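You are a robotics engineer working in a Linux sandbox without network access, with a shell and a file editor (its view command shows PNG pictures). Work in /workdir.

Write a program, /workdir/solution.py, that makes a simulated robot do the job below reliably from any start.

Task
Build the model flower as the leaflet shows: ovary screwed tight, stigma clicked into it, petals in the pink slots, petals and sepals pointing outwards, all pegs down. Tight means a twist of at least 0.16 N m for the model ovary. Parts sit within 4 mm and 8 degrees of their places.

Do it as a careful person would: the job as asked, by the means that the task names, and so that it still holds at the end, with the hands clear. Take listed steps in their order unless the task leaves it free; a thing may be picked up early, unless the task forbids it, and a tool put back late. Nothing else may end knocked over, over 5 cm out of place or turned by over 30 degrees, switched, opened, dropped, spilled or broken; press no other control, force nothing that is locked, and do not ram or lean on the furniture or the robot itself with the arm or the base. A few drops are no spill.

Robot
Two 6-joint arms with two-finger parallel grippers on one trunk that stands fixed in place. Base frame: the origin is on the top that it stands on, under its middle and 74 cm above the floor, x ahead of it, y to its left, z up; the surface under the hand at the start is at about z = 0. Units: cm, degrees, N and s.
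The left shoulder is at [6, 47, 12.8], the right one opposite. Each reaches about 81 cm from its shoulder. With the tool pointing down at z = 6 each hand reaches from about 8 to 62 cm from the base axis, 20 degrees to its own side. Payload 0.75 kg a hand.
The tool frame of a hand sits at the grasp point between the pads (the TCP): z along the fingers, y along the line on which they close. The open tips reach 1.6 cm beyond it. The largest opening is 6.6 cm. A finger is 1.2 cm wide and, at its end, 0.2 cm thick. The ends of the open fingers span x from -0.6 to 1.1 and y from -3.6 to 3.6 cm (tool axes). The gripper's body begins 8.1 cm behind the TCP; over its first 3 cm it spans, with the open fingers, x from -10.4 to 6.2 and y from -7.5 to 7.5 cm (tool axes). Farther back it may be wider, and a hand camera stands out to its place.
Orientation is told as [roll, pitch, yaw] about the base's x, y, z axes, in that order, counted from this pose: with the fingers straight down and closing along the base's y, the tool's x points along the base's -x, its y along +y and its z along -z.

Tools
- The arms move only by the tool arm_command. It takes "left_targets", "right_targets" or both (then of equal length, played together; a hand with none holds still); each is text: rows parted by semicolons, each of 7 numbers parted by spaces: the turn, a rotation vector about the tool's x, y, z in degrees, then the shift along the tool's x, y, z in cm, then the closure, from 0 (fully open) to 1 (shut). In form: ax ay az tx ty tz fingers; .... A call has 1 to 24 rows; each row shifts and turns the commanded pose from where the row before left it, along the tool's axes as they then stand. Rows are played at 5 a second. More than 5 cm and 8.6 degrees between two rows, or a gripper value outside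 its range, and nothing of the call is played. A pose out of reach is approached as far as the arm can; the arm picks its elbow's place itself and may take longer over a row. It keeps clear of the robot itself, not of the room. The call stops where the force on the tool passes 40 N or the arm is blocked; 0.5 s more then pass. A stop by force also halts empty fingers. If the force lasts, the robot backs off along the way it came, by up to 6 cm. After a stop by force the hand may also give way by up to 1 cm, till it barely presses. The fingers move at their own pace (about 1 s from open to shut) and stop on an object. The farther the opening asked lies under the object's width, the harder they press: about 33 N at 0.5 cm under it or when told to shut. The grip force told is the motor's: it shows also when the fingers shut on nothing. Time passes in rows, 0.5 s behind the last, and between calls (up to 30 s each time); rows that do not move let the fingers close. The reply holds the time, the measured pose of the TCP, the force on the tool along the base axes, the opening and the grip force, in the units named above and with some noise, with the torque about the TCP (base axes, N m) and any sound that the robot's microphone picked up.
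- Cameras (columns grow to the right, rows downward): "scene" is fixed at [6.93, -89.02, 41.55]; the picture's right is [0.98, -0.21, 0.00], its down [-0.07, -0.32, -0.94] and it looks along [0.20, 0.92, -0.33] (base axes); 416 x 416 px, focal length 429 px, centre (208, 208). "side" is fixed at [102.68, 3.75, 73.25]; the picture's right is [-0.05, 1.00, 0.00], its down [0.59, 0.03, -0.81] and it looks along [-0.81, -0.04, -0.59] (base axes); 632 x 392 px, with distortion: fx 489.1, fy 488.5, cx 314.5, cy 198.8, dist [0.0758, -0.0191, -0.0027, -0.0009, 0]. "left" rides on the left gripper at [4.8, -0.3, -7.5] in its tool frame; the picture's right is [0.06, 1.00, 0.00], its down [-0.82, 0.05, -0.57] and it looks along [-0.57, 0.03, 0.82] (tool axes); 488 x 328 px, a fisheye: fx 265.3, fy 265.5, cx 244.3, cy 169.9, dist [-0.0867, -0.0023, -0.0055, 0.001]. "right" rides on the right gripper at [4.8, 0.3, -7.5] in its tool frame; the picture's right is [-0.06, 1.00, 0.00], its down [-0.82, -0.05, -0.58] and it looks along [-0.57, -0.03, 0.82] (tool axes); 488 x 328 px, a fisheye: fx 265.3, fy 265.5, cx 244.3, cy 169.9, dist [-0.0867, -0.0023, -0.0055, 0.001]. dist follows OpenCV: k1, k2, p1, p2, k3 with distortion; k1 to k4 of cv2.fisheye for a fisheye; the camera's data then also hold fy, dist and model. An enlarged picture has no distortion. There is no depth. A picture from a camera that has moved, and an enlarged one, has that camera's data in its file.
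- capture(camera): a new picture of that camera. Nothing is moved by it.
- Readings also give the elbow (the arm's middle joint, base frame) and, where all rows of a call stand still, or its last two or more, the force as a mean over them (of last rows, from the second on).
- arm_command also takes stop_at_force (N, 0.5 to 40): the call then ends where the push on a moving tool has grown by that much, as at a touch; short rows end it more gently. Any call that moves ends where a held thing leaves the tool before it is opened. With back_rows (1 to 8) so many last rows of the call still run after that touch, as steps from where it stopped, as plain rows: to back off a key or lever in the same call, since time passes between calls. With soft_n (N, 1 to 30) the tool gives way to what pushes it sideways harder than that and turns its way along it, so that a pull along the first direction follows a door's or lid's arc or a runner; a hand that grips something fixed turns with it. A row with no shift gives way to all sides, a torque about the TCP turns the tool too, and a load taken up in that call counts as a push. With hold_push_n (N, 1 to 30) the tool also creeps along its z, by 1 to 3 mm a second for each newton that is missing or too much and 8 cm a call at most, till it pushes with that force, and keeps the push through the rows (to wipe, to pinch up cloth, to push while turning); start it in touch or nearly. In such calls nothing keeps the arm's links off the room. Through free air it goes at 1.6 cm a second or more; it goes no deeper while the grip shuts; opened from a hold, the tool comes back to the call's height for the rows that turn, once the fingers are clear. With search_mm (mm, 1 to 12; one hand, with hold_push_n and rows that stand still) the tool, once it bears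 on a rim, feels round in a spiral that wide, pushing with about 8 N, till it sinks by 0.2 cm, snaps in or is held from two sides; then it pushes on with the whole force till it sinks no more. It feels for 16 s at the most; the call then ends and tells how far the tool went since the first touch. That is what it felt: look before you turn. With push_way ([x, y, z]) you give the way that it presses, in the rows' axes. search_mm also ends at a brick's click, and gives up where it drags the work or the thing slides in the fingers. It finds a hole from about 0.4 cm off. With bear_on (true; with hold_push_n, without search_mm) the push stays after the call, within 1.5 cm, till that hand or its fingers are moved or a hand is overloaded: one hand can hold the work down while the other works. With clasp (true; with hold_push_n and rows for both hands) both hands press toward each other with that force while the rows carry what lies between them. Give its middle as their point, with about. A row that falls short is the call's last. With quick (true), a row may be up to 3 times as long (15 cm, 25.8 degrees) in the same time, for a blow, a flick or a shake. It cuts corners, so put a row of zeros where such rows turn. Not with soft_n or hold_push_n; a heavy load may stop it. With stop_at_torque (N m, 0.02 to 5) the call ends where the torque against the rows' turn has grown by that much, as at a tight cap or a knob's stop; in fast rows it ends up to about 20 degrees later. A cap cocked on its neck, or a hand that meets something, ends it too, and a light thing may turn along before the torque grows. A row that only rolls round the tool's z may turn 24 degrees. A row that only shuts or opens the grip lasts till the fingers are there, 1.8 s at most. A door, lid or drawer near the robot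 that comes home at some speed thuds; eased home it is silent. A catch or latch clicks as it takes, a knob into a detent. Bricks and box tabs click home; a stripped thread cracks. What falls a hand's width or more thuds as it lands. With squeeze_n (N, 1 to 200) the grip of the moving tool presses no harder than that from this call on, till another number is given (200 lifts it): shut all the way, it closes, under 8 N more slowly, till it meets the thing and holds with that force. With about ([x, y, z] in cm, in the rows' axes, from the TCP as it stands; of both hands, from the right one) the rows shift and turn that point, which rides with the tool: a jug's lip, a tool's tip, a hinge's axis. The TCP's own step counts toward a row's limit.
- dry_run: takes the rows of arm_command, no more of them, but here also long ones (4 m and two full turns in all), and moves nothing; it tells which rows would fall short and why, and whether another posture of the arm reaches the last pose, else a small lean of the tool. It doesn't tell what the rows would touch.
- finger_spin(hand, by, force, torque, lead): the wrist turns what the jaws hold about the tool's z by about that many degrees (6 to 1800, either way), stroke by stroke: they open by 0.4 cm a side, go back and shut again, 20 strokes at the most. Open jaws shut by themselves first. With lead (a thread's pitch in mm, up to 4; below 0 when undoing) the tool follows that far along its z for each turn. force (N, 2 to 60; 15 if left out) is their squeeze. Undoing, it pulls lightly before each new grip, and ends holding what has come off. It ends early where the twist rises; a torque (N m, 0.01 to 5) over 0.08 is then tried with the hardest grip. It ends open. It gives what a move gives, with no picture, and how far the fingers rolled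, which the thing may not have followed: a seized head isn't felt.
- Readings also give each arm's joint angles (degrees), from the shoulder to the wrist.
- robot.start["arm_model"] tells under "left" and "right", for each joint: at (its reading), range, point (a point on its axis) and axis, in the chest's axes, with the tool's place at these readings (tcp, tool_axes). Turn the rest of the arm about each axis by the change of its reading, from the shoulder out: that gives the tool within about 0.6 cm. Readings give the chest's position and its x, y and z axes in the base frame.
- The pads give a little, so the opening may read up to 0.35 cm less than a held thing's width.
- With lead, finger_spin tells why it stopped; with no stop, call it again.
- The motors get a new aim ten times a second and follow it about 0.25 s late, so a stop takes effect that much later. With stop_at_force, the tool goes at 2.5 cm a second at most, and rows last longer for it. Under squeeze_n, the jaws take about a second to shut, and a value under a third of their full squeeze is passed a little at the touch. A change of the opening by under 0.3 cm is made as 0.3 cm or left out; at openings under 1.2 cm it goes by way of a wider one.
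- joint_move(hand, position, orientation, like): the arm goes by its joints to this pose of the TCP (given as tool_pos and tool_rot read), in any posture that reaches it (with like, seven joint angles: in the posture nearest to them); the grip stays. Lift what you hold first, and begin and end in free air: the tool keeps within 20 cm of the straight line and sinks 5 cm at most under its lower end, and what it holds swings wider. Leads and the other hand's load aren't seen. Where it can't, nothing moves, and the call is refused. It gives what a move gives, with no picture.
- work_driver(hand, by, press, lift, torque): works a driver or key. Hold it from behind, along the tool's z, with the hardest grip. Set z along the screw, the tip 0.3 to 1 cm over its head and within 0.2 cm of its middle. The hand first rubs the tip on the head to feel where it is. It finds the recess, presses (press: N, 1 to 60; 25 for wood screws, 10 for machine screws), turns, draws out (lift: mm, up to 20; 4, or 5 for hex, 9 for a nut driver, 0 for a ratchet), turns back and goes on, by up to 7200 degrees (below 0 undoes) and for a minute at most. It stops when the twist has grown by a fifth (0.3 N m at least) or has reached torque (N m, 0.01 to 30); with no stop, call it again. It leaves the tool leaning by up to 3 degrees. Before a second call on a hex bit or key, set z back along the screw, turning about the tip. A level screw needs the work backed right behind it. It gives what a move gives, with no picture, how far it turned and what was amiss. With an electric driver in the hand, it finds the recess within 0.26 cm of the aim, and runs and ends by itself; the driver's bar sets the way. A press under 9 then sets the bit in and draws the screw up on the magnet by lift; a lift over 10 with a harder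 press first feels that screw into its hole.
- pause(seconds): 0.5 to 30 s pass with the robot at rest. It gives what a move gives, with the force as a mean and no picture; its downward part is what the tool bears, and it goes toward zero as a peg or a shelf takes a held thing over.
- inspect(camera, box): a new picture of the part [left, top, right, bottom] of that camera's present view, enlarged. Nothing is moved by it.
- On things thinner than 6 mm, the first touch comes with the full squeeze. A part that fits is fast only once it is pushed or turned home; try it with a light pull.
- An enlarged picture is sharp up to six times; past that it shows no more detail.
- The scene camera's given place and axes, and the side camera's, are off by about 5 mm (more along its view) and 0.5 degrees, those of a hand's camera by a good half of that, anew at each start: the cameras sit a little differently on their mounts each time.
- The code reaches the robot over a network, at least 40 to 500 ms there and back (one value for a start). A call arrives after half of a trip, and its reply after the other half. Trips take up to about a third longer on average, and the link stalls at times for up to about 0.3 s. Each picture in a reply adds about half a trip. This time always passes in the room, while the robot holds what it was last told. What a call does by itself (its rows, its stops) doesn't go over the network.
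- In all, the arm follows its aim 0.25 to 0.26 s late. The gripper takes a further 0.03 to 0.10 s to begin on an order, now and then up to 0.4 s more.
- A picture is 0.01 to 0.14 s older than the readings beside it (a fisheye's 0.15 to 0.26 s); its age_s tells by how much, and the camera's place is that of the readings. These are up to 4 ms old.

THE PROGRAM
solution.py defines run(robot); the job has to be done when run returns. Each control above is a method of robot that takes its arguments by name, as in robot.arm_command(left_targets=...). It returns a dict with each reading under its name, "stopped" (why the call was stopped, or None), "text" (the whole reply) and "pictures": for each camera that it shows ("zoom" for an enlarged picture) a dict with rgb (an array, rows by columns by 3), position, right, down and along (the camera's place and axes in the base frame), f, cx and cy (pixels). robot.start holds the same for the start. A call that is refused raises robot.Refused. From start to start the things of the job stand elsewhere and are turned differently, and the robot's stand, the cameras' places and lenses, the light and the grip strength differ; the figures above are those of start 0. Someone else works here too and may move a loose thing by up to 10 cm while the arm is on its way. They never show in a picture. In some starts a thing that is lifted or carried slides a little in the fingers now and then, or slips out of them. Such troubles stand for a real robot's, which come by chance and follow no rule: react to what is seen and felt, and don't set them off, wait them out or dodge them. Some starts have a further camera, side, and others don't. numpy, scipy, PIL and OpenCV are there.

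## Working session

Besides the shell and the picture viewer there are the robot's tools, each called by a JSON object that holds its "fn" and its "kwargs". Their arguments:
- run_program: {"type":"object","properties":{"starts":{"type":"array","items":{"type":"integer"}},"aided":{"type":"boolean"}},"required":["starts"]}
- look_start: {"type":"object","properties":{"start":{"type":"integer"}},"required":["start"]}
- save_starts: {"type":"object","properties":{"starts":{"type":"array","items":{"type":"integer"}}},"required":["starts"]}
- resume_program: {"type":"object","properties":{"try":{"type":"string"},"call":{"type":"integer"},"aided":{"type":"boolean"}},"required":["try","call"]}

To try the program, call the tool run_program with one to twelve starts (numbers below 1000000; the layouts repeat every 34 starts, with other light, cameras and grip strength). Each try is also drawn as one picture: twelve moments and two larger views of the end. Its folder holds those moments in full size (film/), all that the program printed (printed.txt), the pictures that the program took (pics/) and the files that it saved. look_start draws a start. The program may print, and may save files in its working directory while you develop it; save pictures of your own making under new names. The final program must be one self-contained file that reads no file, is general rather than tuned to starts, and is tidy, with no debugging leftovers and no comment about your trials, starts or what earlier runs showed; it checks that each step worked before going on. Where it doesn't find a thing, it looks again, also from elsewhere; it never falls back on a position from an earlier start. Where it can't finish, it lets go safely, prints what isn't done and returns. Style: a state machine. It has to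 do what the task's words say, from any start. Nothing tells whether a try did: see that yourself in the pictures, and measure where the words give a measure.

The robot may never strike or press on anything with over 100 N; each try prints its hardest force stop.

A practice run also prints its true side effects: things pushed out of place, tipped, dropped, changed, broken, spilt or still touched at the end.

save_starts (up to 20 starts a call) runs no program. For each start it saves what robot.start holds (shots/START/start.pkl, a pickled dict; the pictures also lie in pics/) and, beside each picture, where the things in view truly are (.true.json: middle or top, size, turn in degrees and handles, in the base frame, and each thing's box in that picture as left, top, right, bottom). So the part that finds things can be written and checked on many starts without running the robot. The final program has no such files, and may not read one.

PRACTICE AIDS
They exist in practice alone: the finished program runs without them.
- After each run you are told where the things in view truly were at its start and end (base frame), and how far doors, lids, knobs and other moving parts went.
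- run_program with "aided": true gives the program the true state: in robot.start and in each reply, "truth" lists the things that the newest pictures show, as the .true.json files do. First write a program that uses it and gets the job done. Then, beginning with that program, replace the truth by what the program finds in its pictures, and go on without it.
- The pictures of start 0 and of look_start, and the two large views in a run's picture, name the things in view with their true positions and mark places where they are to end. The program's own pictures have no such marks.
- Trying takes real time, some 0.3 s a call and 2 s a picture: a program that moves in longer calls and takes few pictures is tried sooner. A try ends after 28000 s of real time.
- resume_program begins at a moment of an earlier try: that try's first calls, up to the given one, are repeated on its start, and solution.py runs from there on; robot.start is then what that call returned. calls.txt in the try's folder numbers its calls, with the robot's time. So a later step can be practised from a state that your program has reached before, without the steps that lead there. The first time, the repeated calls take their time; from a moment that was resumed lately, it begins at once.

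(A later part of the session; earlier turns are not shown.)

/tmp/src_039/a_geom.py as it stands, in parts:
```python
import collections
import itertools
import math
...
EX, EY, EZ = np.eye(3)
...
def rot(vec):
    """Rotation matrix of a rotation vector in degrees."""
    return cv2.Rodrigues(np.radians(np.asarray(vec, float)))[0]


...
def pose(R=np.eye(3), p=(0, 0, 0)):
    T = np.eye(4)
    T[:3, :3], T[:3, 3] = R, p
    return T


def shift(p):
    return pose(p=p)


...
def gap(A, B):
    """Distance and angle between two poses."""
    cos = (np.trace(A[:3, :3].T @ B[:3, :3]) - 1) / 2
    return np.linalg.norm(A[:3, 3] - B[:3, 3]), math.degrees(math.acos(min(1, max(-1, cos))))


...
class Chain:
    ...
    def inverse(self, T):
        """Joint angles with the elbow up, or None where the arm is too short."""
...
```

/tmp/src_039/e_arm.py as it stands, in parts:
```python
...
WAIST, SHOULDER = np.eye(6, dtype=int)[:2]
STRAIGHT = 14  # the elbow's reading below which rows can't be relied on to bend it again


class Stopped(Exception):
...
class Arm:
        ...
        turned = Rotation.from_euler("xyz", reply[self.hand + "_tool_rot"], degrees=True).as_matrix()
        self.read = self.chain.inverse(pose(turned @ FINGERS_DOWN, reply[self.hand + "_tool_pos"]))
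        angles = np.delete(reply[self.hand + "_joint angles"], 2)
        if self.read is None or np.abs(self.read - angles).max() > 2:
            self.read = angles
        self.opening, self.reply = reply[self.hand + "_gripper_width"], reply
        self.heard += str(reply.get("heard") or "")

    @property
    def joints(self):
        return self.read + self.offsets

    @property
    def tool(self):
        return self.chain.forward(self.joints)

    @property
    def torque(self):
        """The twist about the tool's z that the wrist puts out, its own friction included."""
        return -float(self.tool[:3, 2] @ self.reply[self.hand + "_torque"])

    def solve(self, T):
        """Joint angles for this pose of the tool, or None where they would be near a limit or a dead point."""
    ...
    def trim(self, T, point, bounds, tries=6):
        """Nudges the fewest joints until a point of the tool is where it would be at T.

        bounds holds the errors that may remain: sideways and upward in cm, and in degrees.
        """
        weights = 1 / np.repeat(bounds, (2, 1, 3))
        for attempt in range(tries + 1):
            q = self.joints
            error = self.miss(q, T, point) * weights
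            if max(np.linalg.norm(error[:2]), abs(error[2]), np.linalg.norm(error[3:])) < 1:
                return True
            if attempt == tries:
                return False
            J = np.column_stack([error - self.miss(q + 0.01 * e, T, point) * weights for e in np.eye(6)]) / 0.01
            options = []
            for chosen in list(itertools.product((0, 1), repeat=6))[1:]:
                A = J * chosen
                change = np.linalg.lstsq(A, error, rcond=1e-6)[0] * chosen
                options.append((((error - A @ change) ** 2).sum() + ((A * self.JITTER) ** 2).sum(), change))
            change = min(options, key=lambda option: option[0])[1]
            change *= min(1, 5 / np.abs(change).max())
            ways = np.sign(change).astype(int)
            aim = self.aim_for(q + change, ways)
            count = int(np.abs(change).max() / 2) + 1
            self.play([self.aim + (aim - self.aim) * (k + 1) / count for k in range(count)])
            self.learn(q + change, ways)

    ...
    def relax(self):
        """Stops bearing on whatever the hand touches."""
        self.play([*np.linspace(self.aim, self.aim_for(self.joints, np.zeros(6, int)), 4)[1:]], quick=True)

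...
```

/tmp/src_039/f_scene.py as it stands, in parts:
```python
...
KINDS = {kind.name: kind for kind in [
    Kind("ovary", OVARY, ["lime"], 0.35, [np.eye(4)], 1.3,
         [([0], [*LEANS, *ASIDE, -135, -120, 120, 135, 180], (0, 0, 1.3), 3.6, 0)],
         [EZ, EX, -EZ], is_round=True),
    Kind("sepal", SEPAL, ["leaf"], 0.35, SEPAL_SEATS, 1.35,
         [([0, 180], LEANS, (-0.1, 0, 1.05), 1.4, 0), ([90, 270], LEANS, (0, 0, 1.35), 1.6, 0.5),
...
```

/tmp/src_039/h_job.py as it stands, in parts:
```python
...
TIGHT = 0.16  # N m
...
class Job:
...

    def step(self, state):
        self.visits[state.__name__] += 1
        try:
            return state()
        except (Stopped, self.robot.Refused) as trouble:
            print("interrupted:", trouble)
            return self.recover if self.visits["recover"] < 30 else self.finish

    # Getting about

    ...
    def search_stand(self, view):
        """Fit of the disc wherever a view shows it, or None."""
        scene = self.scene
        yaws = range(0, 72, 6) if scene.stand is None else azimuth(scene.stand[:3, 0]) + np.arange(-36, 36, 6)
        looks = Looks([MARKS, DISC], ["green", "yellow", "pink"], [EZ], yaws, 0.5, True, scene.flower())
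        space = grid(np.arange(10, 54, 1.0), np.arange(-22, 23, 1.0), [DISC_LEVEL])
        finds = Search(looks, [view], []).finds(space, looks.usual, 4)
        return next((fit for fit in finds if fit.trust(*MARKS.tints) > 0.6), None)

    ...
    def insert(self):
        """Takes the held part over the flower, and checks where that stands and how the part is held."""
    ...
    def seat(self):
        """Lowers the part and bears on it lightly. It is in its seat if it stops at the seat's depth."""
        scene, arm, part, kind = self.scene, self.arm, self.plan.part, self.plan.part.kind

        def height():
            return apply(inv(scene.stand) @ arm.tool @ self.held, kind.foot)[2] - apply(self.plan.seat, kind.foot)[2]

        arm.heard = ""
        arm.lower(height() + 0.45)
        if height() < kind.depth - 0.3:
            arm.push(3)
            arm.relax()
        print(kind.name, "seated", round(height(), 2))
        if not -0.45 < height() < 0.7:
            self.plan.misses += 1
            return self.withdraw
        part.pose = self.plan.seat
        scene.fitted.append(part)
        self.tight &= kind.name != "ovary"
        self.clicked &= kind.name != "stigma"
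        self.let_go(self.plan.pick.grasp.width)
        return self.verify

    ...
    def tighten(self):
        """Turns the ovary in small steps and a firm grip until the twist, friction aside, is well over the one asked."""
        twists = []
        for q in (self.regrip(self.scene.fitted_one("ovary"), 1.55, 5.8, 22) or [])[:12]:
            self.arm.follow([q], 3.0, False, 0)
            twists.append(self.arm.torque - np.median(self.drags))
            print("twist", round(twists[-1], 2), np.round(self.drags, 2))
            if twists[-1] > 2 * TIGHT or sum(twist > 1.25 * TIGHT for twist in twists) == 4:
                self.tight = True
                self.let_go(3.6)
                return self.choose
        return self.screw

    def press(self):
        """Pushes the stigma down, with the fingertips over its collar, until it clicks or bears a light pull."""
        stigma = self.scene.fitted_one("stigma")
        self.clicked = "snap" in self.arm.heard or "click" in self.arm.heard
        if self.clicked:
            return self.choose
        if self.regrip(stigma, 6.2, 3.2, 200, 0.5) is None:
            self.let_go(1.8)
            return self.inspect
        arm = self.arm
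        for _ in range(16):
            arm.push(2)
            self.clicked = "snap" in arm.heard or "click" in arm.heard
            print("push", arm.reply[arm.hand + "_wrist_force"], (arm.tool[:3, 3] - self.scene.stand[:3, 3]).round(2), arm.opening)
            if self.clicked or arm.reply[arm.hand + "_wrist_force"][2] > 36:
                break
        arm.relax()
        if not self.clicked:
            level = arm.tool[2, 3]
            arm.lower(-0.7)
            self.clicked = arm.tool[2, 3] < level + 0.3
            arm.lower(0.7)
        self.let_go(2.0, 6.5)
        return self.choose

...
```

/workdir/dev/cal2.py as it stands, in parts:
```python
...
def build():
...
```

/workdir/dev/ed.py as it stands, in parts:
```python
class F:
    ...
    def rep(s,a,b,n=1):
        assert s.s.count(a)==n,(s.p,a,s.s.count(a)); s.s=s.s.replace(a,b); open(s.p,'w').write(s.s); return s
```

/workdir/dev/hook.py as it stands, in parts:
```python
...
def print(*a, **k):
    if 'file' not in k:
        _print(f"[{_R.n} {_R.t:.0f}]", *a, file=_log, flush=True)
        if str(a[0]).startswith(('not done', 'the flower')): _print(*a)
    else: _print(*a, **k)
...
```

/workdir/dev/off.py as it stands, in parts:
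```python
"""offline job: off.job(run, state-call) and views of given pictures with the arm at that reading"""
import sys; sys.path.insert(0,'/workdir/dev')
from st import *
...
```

```bash
cd /workdir; cat src/d_vision.py
```

```text
# ---------------------------------------------------------------- pictures

def step(x, width):
    return 0.5 + 0.5 * np.tanh(x / width)


# The usual colour of each surface, with the camera's exposure and colour cast taken out.
PALETTE = {"mat": (79, 97, 89), "green": (80, 118, 73), "leaf": (72, 107, 63), "lime": (120, 135, 73),
           "pink": (195, 122, 152), "orange": (185, 103, 57), "yellow": (182, 150, 52), "cream": (132, 125, 106),
           "wood": (130, 106, 79), "paper": (120, 120, 117)}
FINGER_COLOUR = (37, 38.5, 40)
# How well a colour suits each tint, from the logs of its red (u) and blue (v) over its green (light).
TINTS = {
    "green": lambda u, v, light: step(-0.48 - 0.6 * u - v, 0.06) * step(-0.17 + 0.2 * v - u, 0.03),
    "leaf": lambda u, v, light: step(-0.48 - 0.6 * u - v, 0.06) * step(-0.02 + 0.1 * v - u, 0.04),
    "lime": lambda u, v, light: step(-0.36 - v, 0.06) * step(u + 0.18 - 0.2 * v, 0.03) * step(0.02 - u, 0.04),
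    "pink": lambda u, v, light: step(u - 0.17, 0.05) * step(v + 0.12 - 0.15 * u, 0.04),
    "orange": lambda u, v, light: step(u - 0.45, 0.05) * step(-0.38 - v, 0.06),
    "yellow": lambda u, v, light: step(-0.68 - v, 0.08) * step(u + 0.02, 0.04) * step(0.48 - u, 0.05),
    "cream": lambda u, v, light: step(u + 0.08, 0.03) * step(0.14 - u, 0.03) * step(v + 0.28, 0.05),
    "wood": lambda u, v, light: step(u - 0.08, 0.04) * step(0.48 - u, 0.05) * step(-0.15 - v, 0.04)
    * step(v + 0.65, 0.06),
    "paper": lambda u, v, light: step(u + 0.11, 0.02) * step(0.1 - u, 0.03) * step(v + 0.14, 0.03)
    * step(light - 62, 6),
}


def chroma(rgb):
    logs = np.log(rgb + 6)
    return logs[..., 0] - logs[..., 1], logs[..., 2] - logs[..., 1]


def median_colour(colours):
    light = colours.mean(1, keepdims=True)
    return np.median(colours / light, axis=0) * np.median(light)


def burnt_tints(colours, ceiling):
    """How well colours that have some of their channels at the camera's ceiling suit each tint."""
    logs, sound, misfits = np.log(np.clip(colours, 10, ceiling)), colours < ceiling, {}
    for name, usual in PALETTE.items():
        shade = (((logs - np.log(usual)) * sound).sum(1) + 1e-3) / (sound.sum(1) + 1e-3)
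        expected = np.minimum(np.log(usual) + np.minimum(shade, 0.38)[:, None], np.log(ceiling))
        misfits[name] = ((expected - logs) ** 2).sum(1)
    least = np.min([*misfits.values()], axis=0)
    return {name: np.exp((least - misfit) / 0.007) for name, misfit in misfits.items()}


def lens_matrix(picture):
    return np.array([[picture["f"], 0, picture["cx"] - 0.5], [0, picture["fy"], picture["cy"] - 0.5], [0, 0, 1]])


def straightened(picture, f=340, width=900, height=560):
    """A fisheye picture as a pinhole camera would have taken it."""
    pinhole = dict(f=f, fy=f, cx=width / 2, cy=height / 2)
    maps = cv2.fisheye.initUndistortRectifyMap(lens_matrix(picture), np.array(picture["dist"]), np.eye(3),
                                               lens_matrix(pinhole), (width, height), cv2.CV_32FC1)
    return dict(pinhole, rgb=cv2.remap(picture["rgb"], *maps, cv2.INTER_CUBIC))


def sample(image, px):
    return cv2.remap(image, np.ascontiguousarray(px, np.float32), None, cv2.INTER_LINEAR)


class View:
    """A pinhole picture, the place of its camera, that camera's gain for each colour, and the fingers in its way."""

    def __init__(self, picture, place, gains, blockers=()):
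        self.f, self.middle = picture["f"], np.array([picture["cx"], picture["cy"]]) - 0.5
        self.place, self.blockers = place, list(blockers)
        self.image = cv2.GaussianBlur((picture["rgb"] / gains).astype(np.float32), (0, 0), 0.9)
        self.size = np.array(self.image.shape[1::-1])
        self.burnt = (self.image >= 249 / gains).any(2)
        self.masks, self.burnt_masks = {}, burnt_tints(self.image[self.burnt], 249 / gains)

    def tint(self, name):
        if name not in self.masks:
            self.masks[name] = TINTS[name](*chroma(self.image), self.image[..., 1]).astype(np.float32)
            self.masks[name][self.burnt] = self.burnt_masks[name]
        return self.masks[name]

    def evidence(self, name):
        """From -1 to 1 for each pixel; less for a burnt-out one that may as well be of the mat or a board."""
        values = 2 * self.tint(name) - 1
        rivals = np.max([self.burnt_masks[other] for other in ("mat", "wood") if other != name], axis=0)
        values[self.burnt] = np.maximum(-1, values[self.burnt] - 0.7 * rivals)
        return values * (~self.silhouette(self.blockers, 4) & (self.image.sum(2) > 10))

    def gains(self):
        """How much brighter than usual each colour is: roughly by the fingers, then by the mat."""
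        fingers = self.image[self.silhouette(self.blockers) & (self.image.sum(2) > 15)]
        rough = median_colour(fingers / FINGER_COLOUR)
        px = self.project(grid(np.arange(4, 46, 0.7), np.arange(-52, 52, 0.7), [0]).reshape(-1, 3))
        cols, rows = px[self.inside(px)].astype(int).T
        colours = self.image[rows, cols][~(self.silhouette(self.blockers, 10) | self.burnt)[rows, cols]]
        casts = np.column_stack(chroma(colours / rough)) - chroma(np.array(PALETTE["mat"]))
        mat = colours[np.linalg.norm(casts, axis=1) < 0.1]
        return median_colour(mat / PALETTE["mat"]) if len(mat) > 100 else rough

    def pixels(self, local):
        return self.middle + self.f * local[..., :2] / np.maximum(local[..., 2:], 0.3)

    def project(self, pts):
        return self.pixels(apply(inv(self.place), pts))

    def scale(self, point):
        """Pixels to a centimetre at this point."""
        return self.f / max(3.0, apply(inv(self.place), point)[2])

    def inside(self, px, margin=2):
        return ((px >= margin) & (px < self.size - 1 - margin)).all(-1)

    def triangles(self, things):
        """Pixels and depths of the corners of the faces that the posed shapes turn to the camera."""
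        found = [np.zeros((0, 3, 3))]
        for shape, T in things:
            local = inv(self.place) @ T
            corners = apply(local, shape.vertices)[shape.faces[shape.facing(inv(local)[:3, 3])]]
            found.append(corners[corners[..., 2].min(1) > 0.3])
        corners = np.vstack(found)
        return self.pixels(corners), corners[..., 2]

    def silhouette(self, things, grow=0):
        mask = np.zeros(self.image.shape[:2], np.uint8)
        for corners in np.round(self.triangles(things)[0] * 8).astype(np.int32):
            cv2.fillConvexPoly(mask, corners, 1, shift=3)
        return cv2.dilate(mask, np.ones((2 * grow + 1, 2 * grow + 1), np.uint8)) > 0


def nearest_face(px, corners, depths):
    """Depth of the nearest of the triangles at each pixel, or a large number."""
    close = ((corners.max(1) > px.min(0, initial=1e9)) & (corners.min(1) < px.max(0, initial=-1e9))).all(1)
    a, b, c = corners[close].transpose(1, 0, 2)
    depths = depths[close]
    area = (b - a)[:, 0] * (c - a)[:, 1] - (b - a)[:, 1] * (c - a)[:, 0]
    area = np.where(np.abs(area) < 1e-6, 1e-6, area)
    dx, dy = px[:, :1] - a[:, 0], px[:, 1:] - a[:, 1]
    s = (dx * (c - a)[:, 1] - dy * (c - a)[:, 0]) / area
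    t = (dy * (b - a)[:, 0] - dx * (b - a)[:, 1]) / area
    near = (1 - s - t) / depths[:, 0] + s / depths[:, 1] + t / depths[:, 2]
    return 1 / np.where((s >= 0) & (t >= 0) & (s + t <= 1), near, 1e-3).max(1, initial=1e-3)


class Outline:
    """Points on the visible edges of a shape, with their outward directions in the picture."""

    def __init__(self, view, shape, T, hiding, count=160, creases=False):
        local = inv(view.place) @ T
        px = view.pixels(apply(local, shape.vertices))
        front = shape.facing(inv(local)[:3, 3])[shape.edge_faces]
        rim = front[:, 0] != front[:, 1]
        chosen = np.flatnonzero(rim | (creases & shape.crease & front.all(1)))
        if not len(chosen):
            chosen = np.arange(len(shape.edges))
        a, b = shape.edges[chosen].T
        lengths = np.minimum(np.linalg.norm(px[b] - px[a], axis=1), 600) + 1e-6
        ends = np.cumsum(lengths)
        at = (np.arange(count) + 0.5) * ends[-1] / count
        k = np.searchsorted(ends, at)
        part, edge, a, b = 1 - (ends[k] - at) / lengths[k], chosen[k], a[k], b[k]
        points = shape.vertices[a] + part[:, None] * (shape.vertices[b] - shape.vertices[a])
        seen = apply(local, points)
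        spots = view.pixels(seen)
        normals = unit(px[b] - px[a])[:, ::-1] * [1, -1]
        apex = px[shape.edge_apex[edge, np.where(front[edge, 0], 0, 1)]]
        normals *= np.where(((apex - px[a]) * normals).sum(1) > 0, -1, 1)[:, None]
        behind = nearest_face(spots + normals * np.where(rim[edge], 1.5, 0)[:, None], *view.triangles([(shape, T)]))
        outer = behind > 500
        keep = outer | (behind > seen[:, 2] + np.where(rim[edge], 0.25, -0.03))
        self.whole = outer.sum()
        keep &= view.inside(spots, 4) & (seen[:, 2] > 2)
        margin = normals * (1.5 + 0.06 * view.f / np.maximum(seen[:, 2:], 2))
        for side in (margin, -margin):
            keep[keep] = nearest_face((spots + side)[keep], *hiding) > seen[keep, 2] - 0.3
        self.points, self.spots, self.normals, self.outer = points[keep], spots[keep], normals[keep], outer[keep]
        self.tints = np.array(shape.tints)[shape.edge_loft[edge[keep]]]


def find_edges(view, spots, normals, tints, reach, outer, lenience=0.0):
    """Offset along each normal to the likeliest border of the tint, and how clear that border is (0 to 1)."""
    half = int(reach) + 4
    along = np.arange(-half, half + 1)
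    lines = spots[:, None] + along[None, :, None] * normals[:, None]
    colours = sample(view.image, lines)
    own = np.zeros(lines.shape[:2], np.float32)
    for name in set(tints):
        own[tints == name] = sample(view.tint(name), lines[tints == name])
    slope = np.linalg.norm(colours[:, 2:] - colours[:, :-2], axis=2)
    contrast = slope / (colours[:, 1:-1].mean(2) + 25)
    here, before, after = slope[:, 3:-3], slope[:, 2:-4], slope[:, 4:-2]
    inner, outside = np.maximum(own[:, 1:-7], own[:, 2:-6]), np.minimum(own[:, 7:-1], own[:, 6:-2])
    apart = np.where(outer[:, None], 1 - 0.6 * outside, 0.6)
    clear = np.tanh(np.maximum(contrast[:, 3:-3] - 0.025, 0) / 0.13) * np.maximum(inner, lenience) * apart
    clear *= (here >= before) & (here > after)
    best = (clear * np.exp(-0.5 * (along[4:-4] / max(reach * 0.75, 1.5)) ** 2)).argmax(1)
    rows = np.arange(len(spots))
    bend = np.minimum(before - 2 * here + after, -1e-3)[rows, best]
    return along[4:-4][best] + np.clip(0.5 * (before - after)[rows, best] / bend, -0.5, 0.5), clear[rows, best]


def edge_jacobian(view, T, points, normals):
    """Change of each point's pixel along its normal with a small twist of the thing, in the thing's axes."""
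    local = inv(view.place) @ T
    seen = apply(local, points)
    grad = np.column_stack([normals, -(normals * seen[:, :2]).sum(1) / seen[:, 2]]) * (view.f / seen[:, 2:])
    grad = grad @ local[:3, :3]
    return np.hstack([grad, np.cross(points, grad) * math.pi / 180])


class Fit:
    """The pose of a rigid group of shapes that best suits the edges in some views.

    reach: how far off the guess may be, in cm. doubt: the guess's spread along and about the axes of the pivot.
    others: posed shapes that may hide this one. riders: the like, but carried by it and posed in its axes.
    play: how far the views may disagree with each other, in cm.
    lenience: how much an edge counts where sheen or shade hides the tint.
    The result has the share of the outline that is visible (seen) and the share of that on edges (quality).
    Its merit also counts the edges within the outline, which tell a part from its mirror image.
    """

    def __init__(self, shapes, guess, views, reach, doubt=(1, 1, 1, 20, 20, 20), others=(), riders=(), play=0.0,
                 pivot=np.eye(4), lenience=0.0):
        self.shapes, self.views, self.pose, self.riders, self.pivot = shapes, views, guess, riders, pivot
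        self.lenience = lenience
        self.hiding = [view.triangles([*others, *view.blockers]) for view in views]
        self.slips = np.zeros((len(views), 2))
        prior = np.diag(1 / np.concatenate([doubt, np.full(self.slips.size, play + 1e-4)]) ** 2)
        for stage in (reach, *np.geomspace(reach, 0.04, 8)):
            H, g = self.measure(stage)
            state = np.concatenate([untwist(inv(guess @ pivot) @ self.pose @ pivot), self.slips.ravel()])
            change = np.linalg.solve(H + prior, g - prior @ state)
            self.pose = self.pose @ pivot @ twist(change[:6]) @ inv(pivot)
            self.slips += change[6:].reshape(-1, 2)
        self.measure(0.04)

    def measure(self, reach):
        """Normal equations from the edges within reach of the outline."""
        size = 6 + self.slips.size
        H, g, hits, visible, whole = np.zeros((size, size)), np.zeros(size), np.zeros(2), np.zeros(2), 0
        self.tally = collections.defaultdict(list)
        riders = [(shape, self.pose @ T) for shape, T in self.riders]
        hiding = [[np.vstack(pair) for pair in zip(fixed, view.triangles(riders))]
                  for fixed, view in zip(self.hiding, self.views)]
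        for (i, view), shape in itertools.product(enumerate(self.views), self.shapes):
            scale = view.scale(apply(self.pose, shape.centre))
            pixels = max(2.0, reach * scale)
            outline = Outline(view, shape, self.pose, hiding[i], creases=reach < 0.15)
            whole += outline.whole
            if len(outline.spots) < 4:
                continue
            spots = outline.spots + self.slips[i] * scale
            offsets, clear = find_edges(view, spots, outline.normals, outline.tints, pixels, outline.outer,
                                        self.lenience)
            J = np.zeros((len(spots), size))
            J[:, :6] = edge_jacobian(view, self.pose @ self.pivot, apply(inv(self.pivot), outline.points),
                                     outline.normals)
            J[:, 6 + 2 * i:8 + 2 * i] = outline.normals * scale
            weights = 0.4 * clear / (max(0.7, pixels / 3) ** 2 + offsets ** 2)
            H += J.T @ (J * weights[:, None])
            g += J.T @ (weights * offsets)
            on_edge = (clear > 0.08) & (np.abs(offsets) < 1 + 0.02 * scale)
            hits += np.bincount(outline.outer, on_edge, 2)
            visible += np.bincount(outline.outer, minlength=2)
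            for tint, hit in zip(outline.tints[outline.outer], on_edge[outline.outer]):
                self.tally[tint].append(hit)
        detail, self.quality = hits / np.maximum(visible, 20)
        self.merit, self.seen = self.quality + 0.4 * detail, visible[1] / max(whole, 1)
        return H, g

    def trust(self, *tints):
        """The quality of the whole or of the pieces with these tints, whichever is less."""
        hits = [hit for tint in tints for hit in self.tally[tint]]
        return min(self.quality, sum(hits) / max(len(hits), 20))


class Looks:
    """What a kind of thing looks like, and the ways in which it usually lies.

    tints: the first is the one to look for. ups: directions of the thing that may point up.
    grain: the step of the search in cm. level: the thing stands level at a known height, and may carry riders.
    """

    def __init__(self, shapes, tints, ups, yaws, grain, level=False, riders=()):
        self.shapes, self.grain, self.level, self.riders, self.patches = shapes, grain, level, riders, {}
        pieces = [*((shape, np.eye(4)) for shape in shapes), *riders]
        for tint in tints:
            points, normals = [], []
            for shape, T in pieces:
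                if tint in shape.tints:
                    spots, faces = shape.surface(150 // len(tints) * (3 if level and shape in shapes else 1), tint)
                    kept = shape.normals[faces, 2] > (0.8 if level else -2)
                    points.append(apply(T, spots[kept]))
                    normals.append(shape.normals[faces[kept]] @ T[:3, :3].T)
            self.patches[tint] = np.vstack(points), np.vstack(normals)
        points = self.patches[tints[0]][0]
        self.anchor = points.mean(0)
        self.size = np.linalg.norm(points - self.anchor, axis=1).mean()
        self.usual = self.turns(ups, yaws)

    @staticmethod
    def turns(ups, yaws):
        return np.array([rot_z(yaw) @ frame(up, EX + 0.01 * EY)[:3, :3].T for up in ups for yaw in yaws])


class Search:
    """Finds things of one kind that the views show and that are not among the known posed shapes.

    oddness: gives for a pose how much less its fit is to be trusted.
    """

    def __init__(self, looks, views, known, oddness=lambda T: 0):
        self.looks, self.views, self.known, self.oddness = looks, views, list(known), oddness
        self.evidence = [{tint: view.evidence(tint) for tint in looks.patches} for view in views]
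        backdrops = (BOARD,) if "leaf" in looks.patches else (BOARD, DISC, FOOT)
        self.explain([(shape, T) for shape, T in known if shape not in backdrops])

    def explain(self, things):
        for view, maps in zip(self.views, self.evidence):
            covered = view.silhouette(things, 2)
            for values in maps.values():
                values[covered] = 0

    def finds(self, space, turns, tries=12):
        """Yields a fit for each find; space is a grid of the points where the thing may be."""
        space = space.reshape(len(space), -1, 3)
        spots = [view.project(space) for view in self.views]
        untried = np.ones(space.shape[:2], np.float32)
        for _ in range(tries):
            votes = 0
            for view, maps, px in zip(self.views, self.evidence, spots):
                blur = min(0.3 * self.looks.size, 0.6) * view.scale(space.mean((0, 1)))
                vote = sample(cv2.GaussianBlur(next(iter(maps.values())), (0, 0), blur), px)
                votes = votes + np.minimum(vote, 1.5 * vote)
            votes *= untried
            if votes.max() < min(1.0, 0.3 * len(self.views)):
                return
            likely = space[votes > 0.35 * votes.max()]
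            seed = peak = space[np.unravel_index(votes.argmax(), votes.shape)]
            for _ in range(6):
                seed = likely[np.linalg.norm(likely - seed, axis=1) < 1.5 * self.looks.size].mean(0)
            fit = self.fit_at(seed, turns)
            untried[np.linalg.norm(space - peak, axis=2) < 0.7 * self.looks.size] = 0
            if fit.quality > (0.62 if self.looks.level else 0.55):
                things = [(shape, fit.pose) for shape in self.looks.shapes]
                self.known += things
                self.explain(things)
                yield fit

    def guesses(self, seed, turns):
        """Poses near the seed that cover most of the thing's tints, the best first."""
        looks = self.looks
        steps = np.arange(-4, 5) * looks.grain
        offsets = grid(steps, steps, [0] if looks.level else steps).reshape(-1, 3)
        places = seed + offsets[np.linalg.norm(offsets, axis=1) < 4.3 * looks.grain]
        scores = np.zeros((len(turns), len(places)))
        for view, maps in zip(self.views, self.evidence):
            centres = view.project(places).astype(np.float32)[:, None]
            toward = unit(view.place[:3, 3] - seed)
            for tint, (points, normals) in looks.patches.items():
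                values = cv2.GaussianBlur(maps[tint], (0, 0), 0.3 * looks.grain * view.scale(seed))
                for k, R in enumerate(turns):
                    areas = normals @ (toward @ R)
                    spots = view.project(seed + (points - looks.anchor)[areas > 0] @ R.T) - view.project(seed)
                    scores[k] += sample(values, centres + spots.astype(np.float32)) @ areas[areas > 0]
        return [pose(turns[k], places[scores[k].argmax()] - turns[k] @ looks.anchor)
                for k in np.argsort(-scores.max(1))]

    def fit_at(self, seed, turns, count=8):
        views = [view for view in self.views if view.inside(view.project(seed), 8)]
        doubt = (2, 2, 1, 4, 4, 10) if self.looks.level else (1, 1, 1, 20, 20, 20)
        fits, starts = [], []
        for guess in self.guesses(seed, turns):
            if all(gap(guess, other)[1] > 22 for other in starts):
                starts.append(guess)
                fits.append(Fit(self.looks.shapes, guess, views, 1.5 * self.looks.grain, doubt, self.known,
                                self.looks.riders, 0.25 if len(views) > 1 else 0))
                if len(fits) == count or self.looks.level and fits[-1].quality > 0.9:
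                    break
        return max(fits, key=lambda fit: fit.merit - self.oddness(fit.pose))


def find_leaflet(views):
    """Pose of the middle of the leaflet's foot, where mat and paper meet; None if it is not seen."""
    corner, cell = np.array([30, -50, 0]), 0.25
    ground = corner + cell * grid(np.arange(180), np.arange(400), [0])[:, :, 0]
    paper = sum(sample(view.evidence("paper") * ~view.silhouette(view.blockers, 8), view.project(ground))
                for view in views)
    places = grid(np.arange(42, 62, 0.5), np.arange(-18, 19, 1.5), [0]).reshape(-1, 3)
    probes = grid([0.6, -0.6], np.arange(-20, 21, 2), [0]).reshape(2, -1, 3)
    options = []
    for yaw in range(-20, 21, 2):
        beyond, before = (sample(np.clip(paper, -1, 1), ((places[:, None] + row - corner) / cell)[..., 1::-1])
                          for row in probes @ rot_z(yaw).T)
        scores = (beyond - before).mean(1)
        options.append((scores.max(), pose(rot_z(yaw), places[scores.argmax()])))
    score, foot = max(options, key=lambda option: option[0])
    return Fit([LEAFLET], foot, views, 2.5, (1, 2, 0.05, 0.1, 0.1, 3), play=0.25).pose if score > 0.8 else None
```

```bash
cd /workdir; cat > /tmp/e.py <<'E'
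import sys; sys.path.insert(0,'/workdir/dev')
from ed import F
F('src/a_geom.py').rep('import collections\n','''"""Builds the model flower in the leaflet's order: ovary, sepals, petals, stigma, stamens.

The hands' cameras do all the finding: models of the stand and the parts are fitted to the edges in their pictures.
Views of the stand's disc also calibrate the arms. A planner chooses hand, grasp and seat for each part, and lays a
part down for a new grasp where no single one will do. The class Job, at the end, is the state machine.
Units are cm, degrees and N; a pose is a 4 x 4 matrix.
"""
import collections
''')
a=F('src/e_arm.py')
a.rep('''STRAIGHT = 14  # the elbow's reading below which rows can't be relied on to bend it again
''','''STRAIGHT = 14  # the elbow's reading below which rows can't be relied on to bend it again
TOUCH = 12  # an upward force, in N, that is more than the joints' friction
''')
a.rep('''    @property
    def torque(self):''','''    @property
    def bearing(self):
        """The force with which the hand bears on what is under it."""
        return self.reply[self.hand + "_wrist_force"][2]

    @property
    def torque(self):''')
a.rep('''        """Nudges the fewest joints until a point of the tool is where it would be at T.
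''','''        """Nudges the fewest joints until a point of the tool is where it would be at T, or the hand touches down.
''')
a.rep('''        for attempt in range(tries + 1):
            q = self.joints
''','''        for attempt in range(tries + 1):
            if self.bearing > TOUCH:
                self.relax()
                return False
            q = self.joints
''')
h=F('src/h_job.py')
h.rep('''        print(kind.name, "seated", round(height(), 2))
''','''        print(kind.name, "seated", round(height(), 2))  # DEV
''')
h.rep('''            print("twist", round(twists[-1], 2), np.round(self.drags, 2))
''','''            print("twist", round(twists[-1], 2), np.round(self.drags, 2))  # DEV
''')
h.rep('''            print("push", arm.reply[arm.hand + "_wrist_force"], (arm.tool[:3, 3] - self.scene.stand[:3, 3]).round(2), arm.opening)
            if self.clicked or arm.reply[arm.hand + "_wrist_force"][2] > 36:''','''            print("push", arm.bearing, (arm.tool[:3, 3] - self.scene.stand[:3, 3]).round(2), arm.opening)  # DEV
            if self.clicked or arm.bearing > 36:''')
E
python3 /tmp/e.py; cat dev/ed.py
cat > dev/build.sh <<'E'
#!/bin/bash
# build.sh            -> final program;  build.sh dev/x.py -> with hook and snippet
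cd /workdir
if [ -n "$1" ]; then cat src/*.py dev/hook.py "$@" > solution.py; else cat src/*.py | grep -v '# DEV$' > solution.py; fi
python3 -c "import ast;ast.parse(open('solution.py').read())" && wc -l solution.py
E
dev/build.sh; awk 'length>120{print FILENAME": "FNR": "length}' src/*.py
cat > dev/unused.py <<'E'
import ast,re,collections
src=open('/workdir/solution.py').read(); t=ast.parse(src)
uses=collections.Counter(); defs={}
for n in ast.walk(t):
    if isinstance(n,ast.Name):
        if isinstance(n.ctx,ast.Load): uses[n.id]+=1
        else: defs.setdefault(n.id,n.lineno)
    elif isinstance(n,ast.Attribute):
        if isinstance(n.ctx,ast.Load): uses[n.attr]+=1
        else: defs.setdefault(n.attr,n.lineno)
    elif isinstance(n,(ast.FunctionDef,ast.ClassDef)): defs.setdefault(n.name,n.lineno)
print('never used:',[(k,v) for k,v in defs.items() if not uses[k]])
for f in ast.walk(t):
    if isinstance(f,ast.FunctionDef):
        loads={n.id for n in ast.walk(f) if isinstance(n,ast.Name) and isinstance(n.ctx,ast.Load)}
        st={n.id for n in ast.walk(f) if isinstance(n,ast.Name) and isinstance(n.ctx,ast.Store)}|{a.arg for a in f.args.args}
        u=st-loads-{'_','self'}
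        if u: print(f.name,f.lineno,u)
E
python3 dev/unused.py
```

```text
class F:
    def __init__(s,p): s.p='/workdir/'+p; s.s=open(s.p).read()
    def rep(s,a,b,n=1):
        assert s.s.count(a)==n,(s.p,a,s.s.count(a)); s.s=s.s.replace(a,b); open(s.p,'w').write(s.s); return s
2137 solution.py
src/f_scene.py: 99: 121
src/h_job.py: 466: 122
src/h_job.py: 566: 121
never used: [('__init__', 118), ('_', 634)]
```

```bash
cd /workdir; sed -n 97,101p src/f_scene.py; sed -n 464,468p src/h_job.py; sed -n 566p src/h_job.py
```

```text
    def bad_luck(self, hold):
        """Cost of trying a hold that is like those that have failed on this part."""
        return sum(0.3 + 3 * (failed.arm is hold.arm) * math.exp(-(gap(failed.grasp.tool, hold.grasp.tool)[1] / 15) ** 2)
                   for failed in self.failures)

        axis = np.cross(unit((foot - arm.chain.shoulder) * [1, 1, 0]), EZ)
        for lean in np.arange(0, 3.1, 0.25):
            middle = arm.chain.inverse(pose(rot(lean * axis), foot + nudge + 0.7 * kind.depth * EZ) @ shift(-foot) @ tool)
            if arm.bend(middle) > 35:
                break
        """Turns the ovary in small steps and a firm grip until the twist, friction aside, is well over the one asked."""
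```

```bash
cd /workdir; cat > /tmp/e.py <<'E'
import sys; sys.path.insert(0,'/workdir/dev')
from ed import F
F('src/f_scene.py').rep('''        return sum(0.3 + 3 * (failed.arm is hold.arm) * math.exp(-(gap(failed.grasp.tool, hold.grasp.tool)[1] / 15) ** 2)
                   for failed in self.failures)
''','''        angles = [gap(failed.grasp.tool, hold.grasp.tool)[1] for failed in self.failures if failed.arm is hold.arm]
        return 0.3 * len(self.failures) + 3 * sum(math.exp(-(angle / 15) ** 2) for angle in angles)
''')
h=F('src/h_job.py')
h.rep('''        for lean in np.arange(0, 3.1, 0.25):
            middle = arm.chain.inverse(pose(rot(lean * axis), foot + nudge + 0.7 * kind.depth * EZ) @ shift(-foot) @ tool)
''','''        target = foot + nudge + 0.7 * kind.depth * EZ
        for lean in np.arange(0, 3.1, 0.25):
            middle = arm.chain.inverse(pose(rot(lean * axis), target) @ shift(-foot) @ tool)
''')
h.rep('''        """Turns the ovary in small steps and a firm grip until the twist, friction aside, is well over the one asked."""''',
'''        """Turns the ovary in small steps and a firm grip until the twist, friction aside, is well over TIGHT."""''')
h.rep('''    def step(self, state):
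        self.visits[state.__name__] += 1
        try:
            return state()
        except (Stopped, self.robot.Refused) as trouble:
            print("interrupted:", trouble)
''','''    def step(self, state):
        """Runs one state. A stopped move, a refused call or any other fault leads to recovery."""
        self.visits[state.__name__] += 1
        try:
            return state()
        except Exception as trouble:
            print("interrupted:", repr(trouble))
            print("" if isinstance(trouble, Stopped) else "FAULT " + _tb.format_exc())  # DEV
''')
h.rep('''            except (Stopped, self.robot.Refused) as trouble:
                print("interrupted:", trouble)
''','''            except Exception as trouble:
                print("interrupted:", repr(trouble))
''')
h.rep('''        scene = self.scene
        for kind in KINDS.values():
            if kind in self.abandoned:
''','''        scene = self.scene
        if self.visits["choose"] > 120:
            return self.finish
        for kind in KINDS.values():
            if kind in self.abandoned:
''')
E
python3 /tmp/e.py; dev/build.sh dev/e7.py; awk 'length>120{print FILENAME": "FNR": "length}' src/*.py; grep -c CHOOSE runs/03[79]_start*/log.txt | cut -d: -f2 | tr '\n' ' '
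```

```text
2270 solution.py
24 25 22 22 21 22 47 22 24 23 22 25 28 23 21 23 23 21 22 21 24 23 23 23 
```

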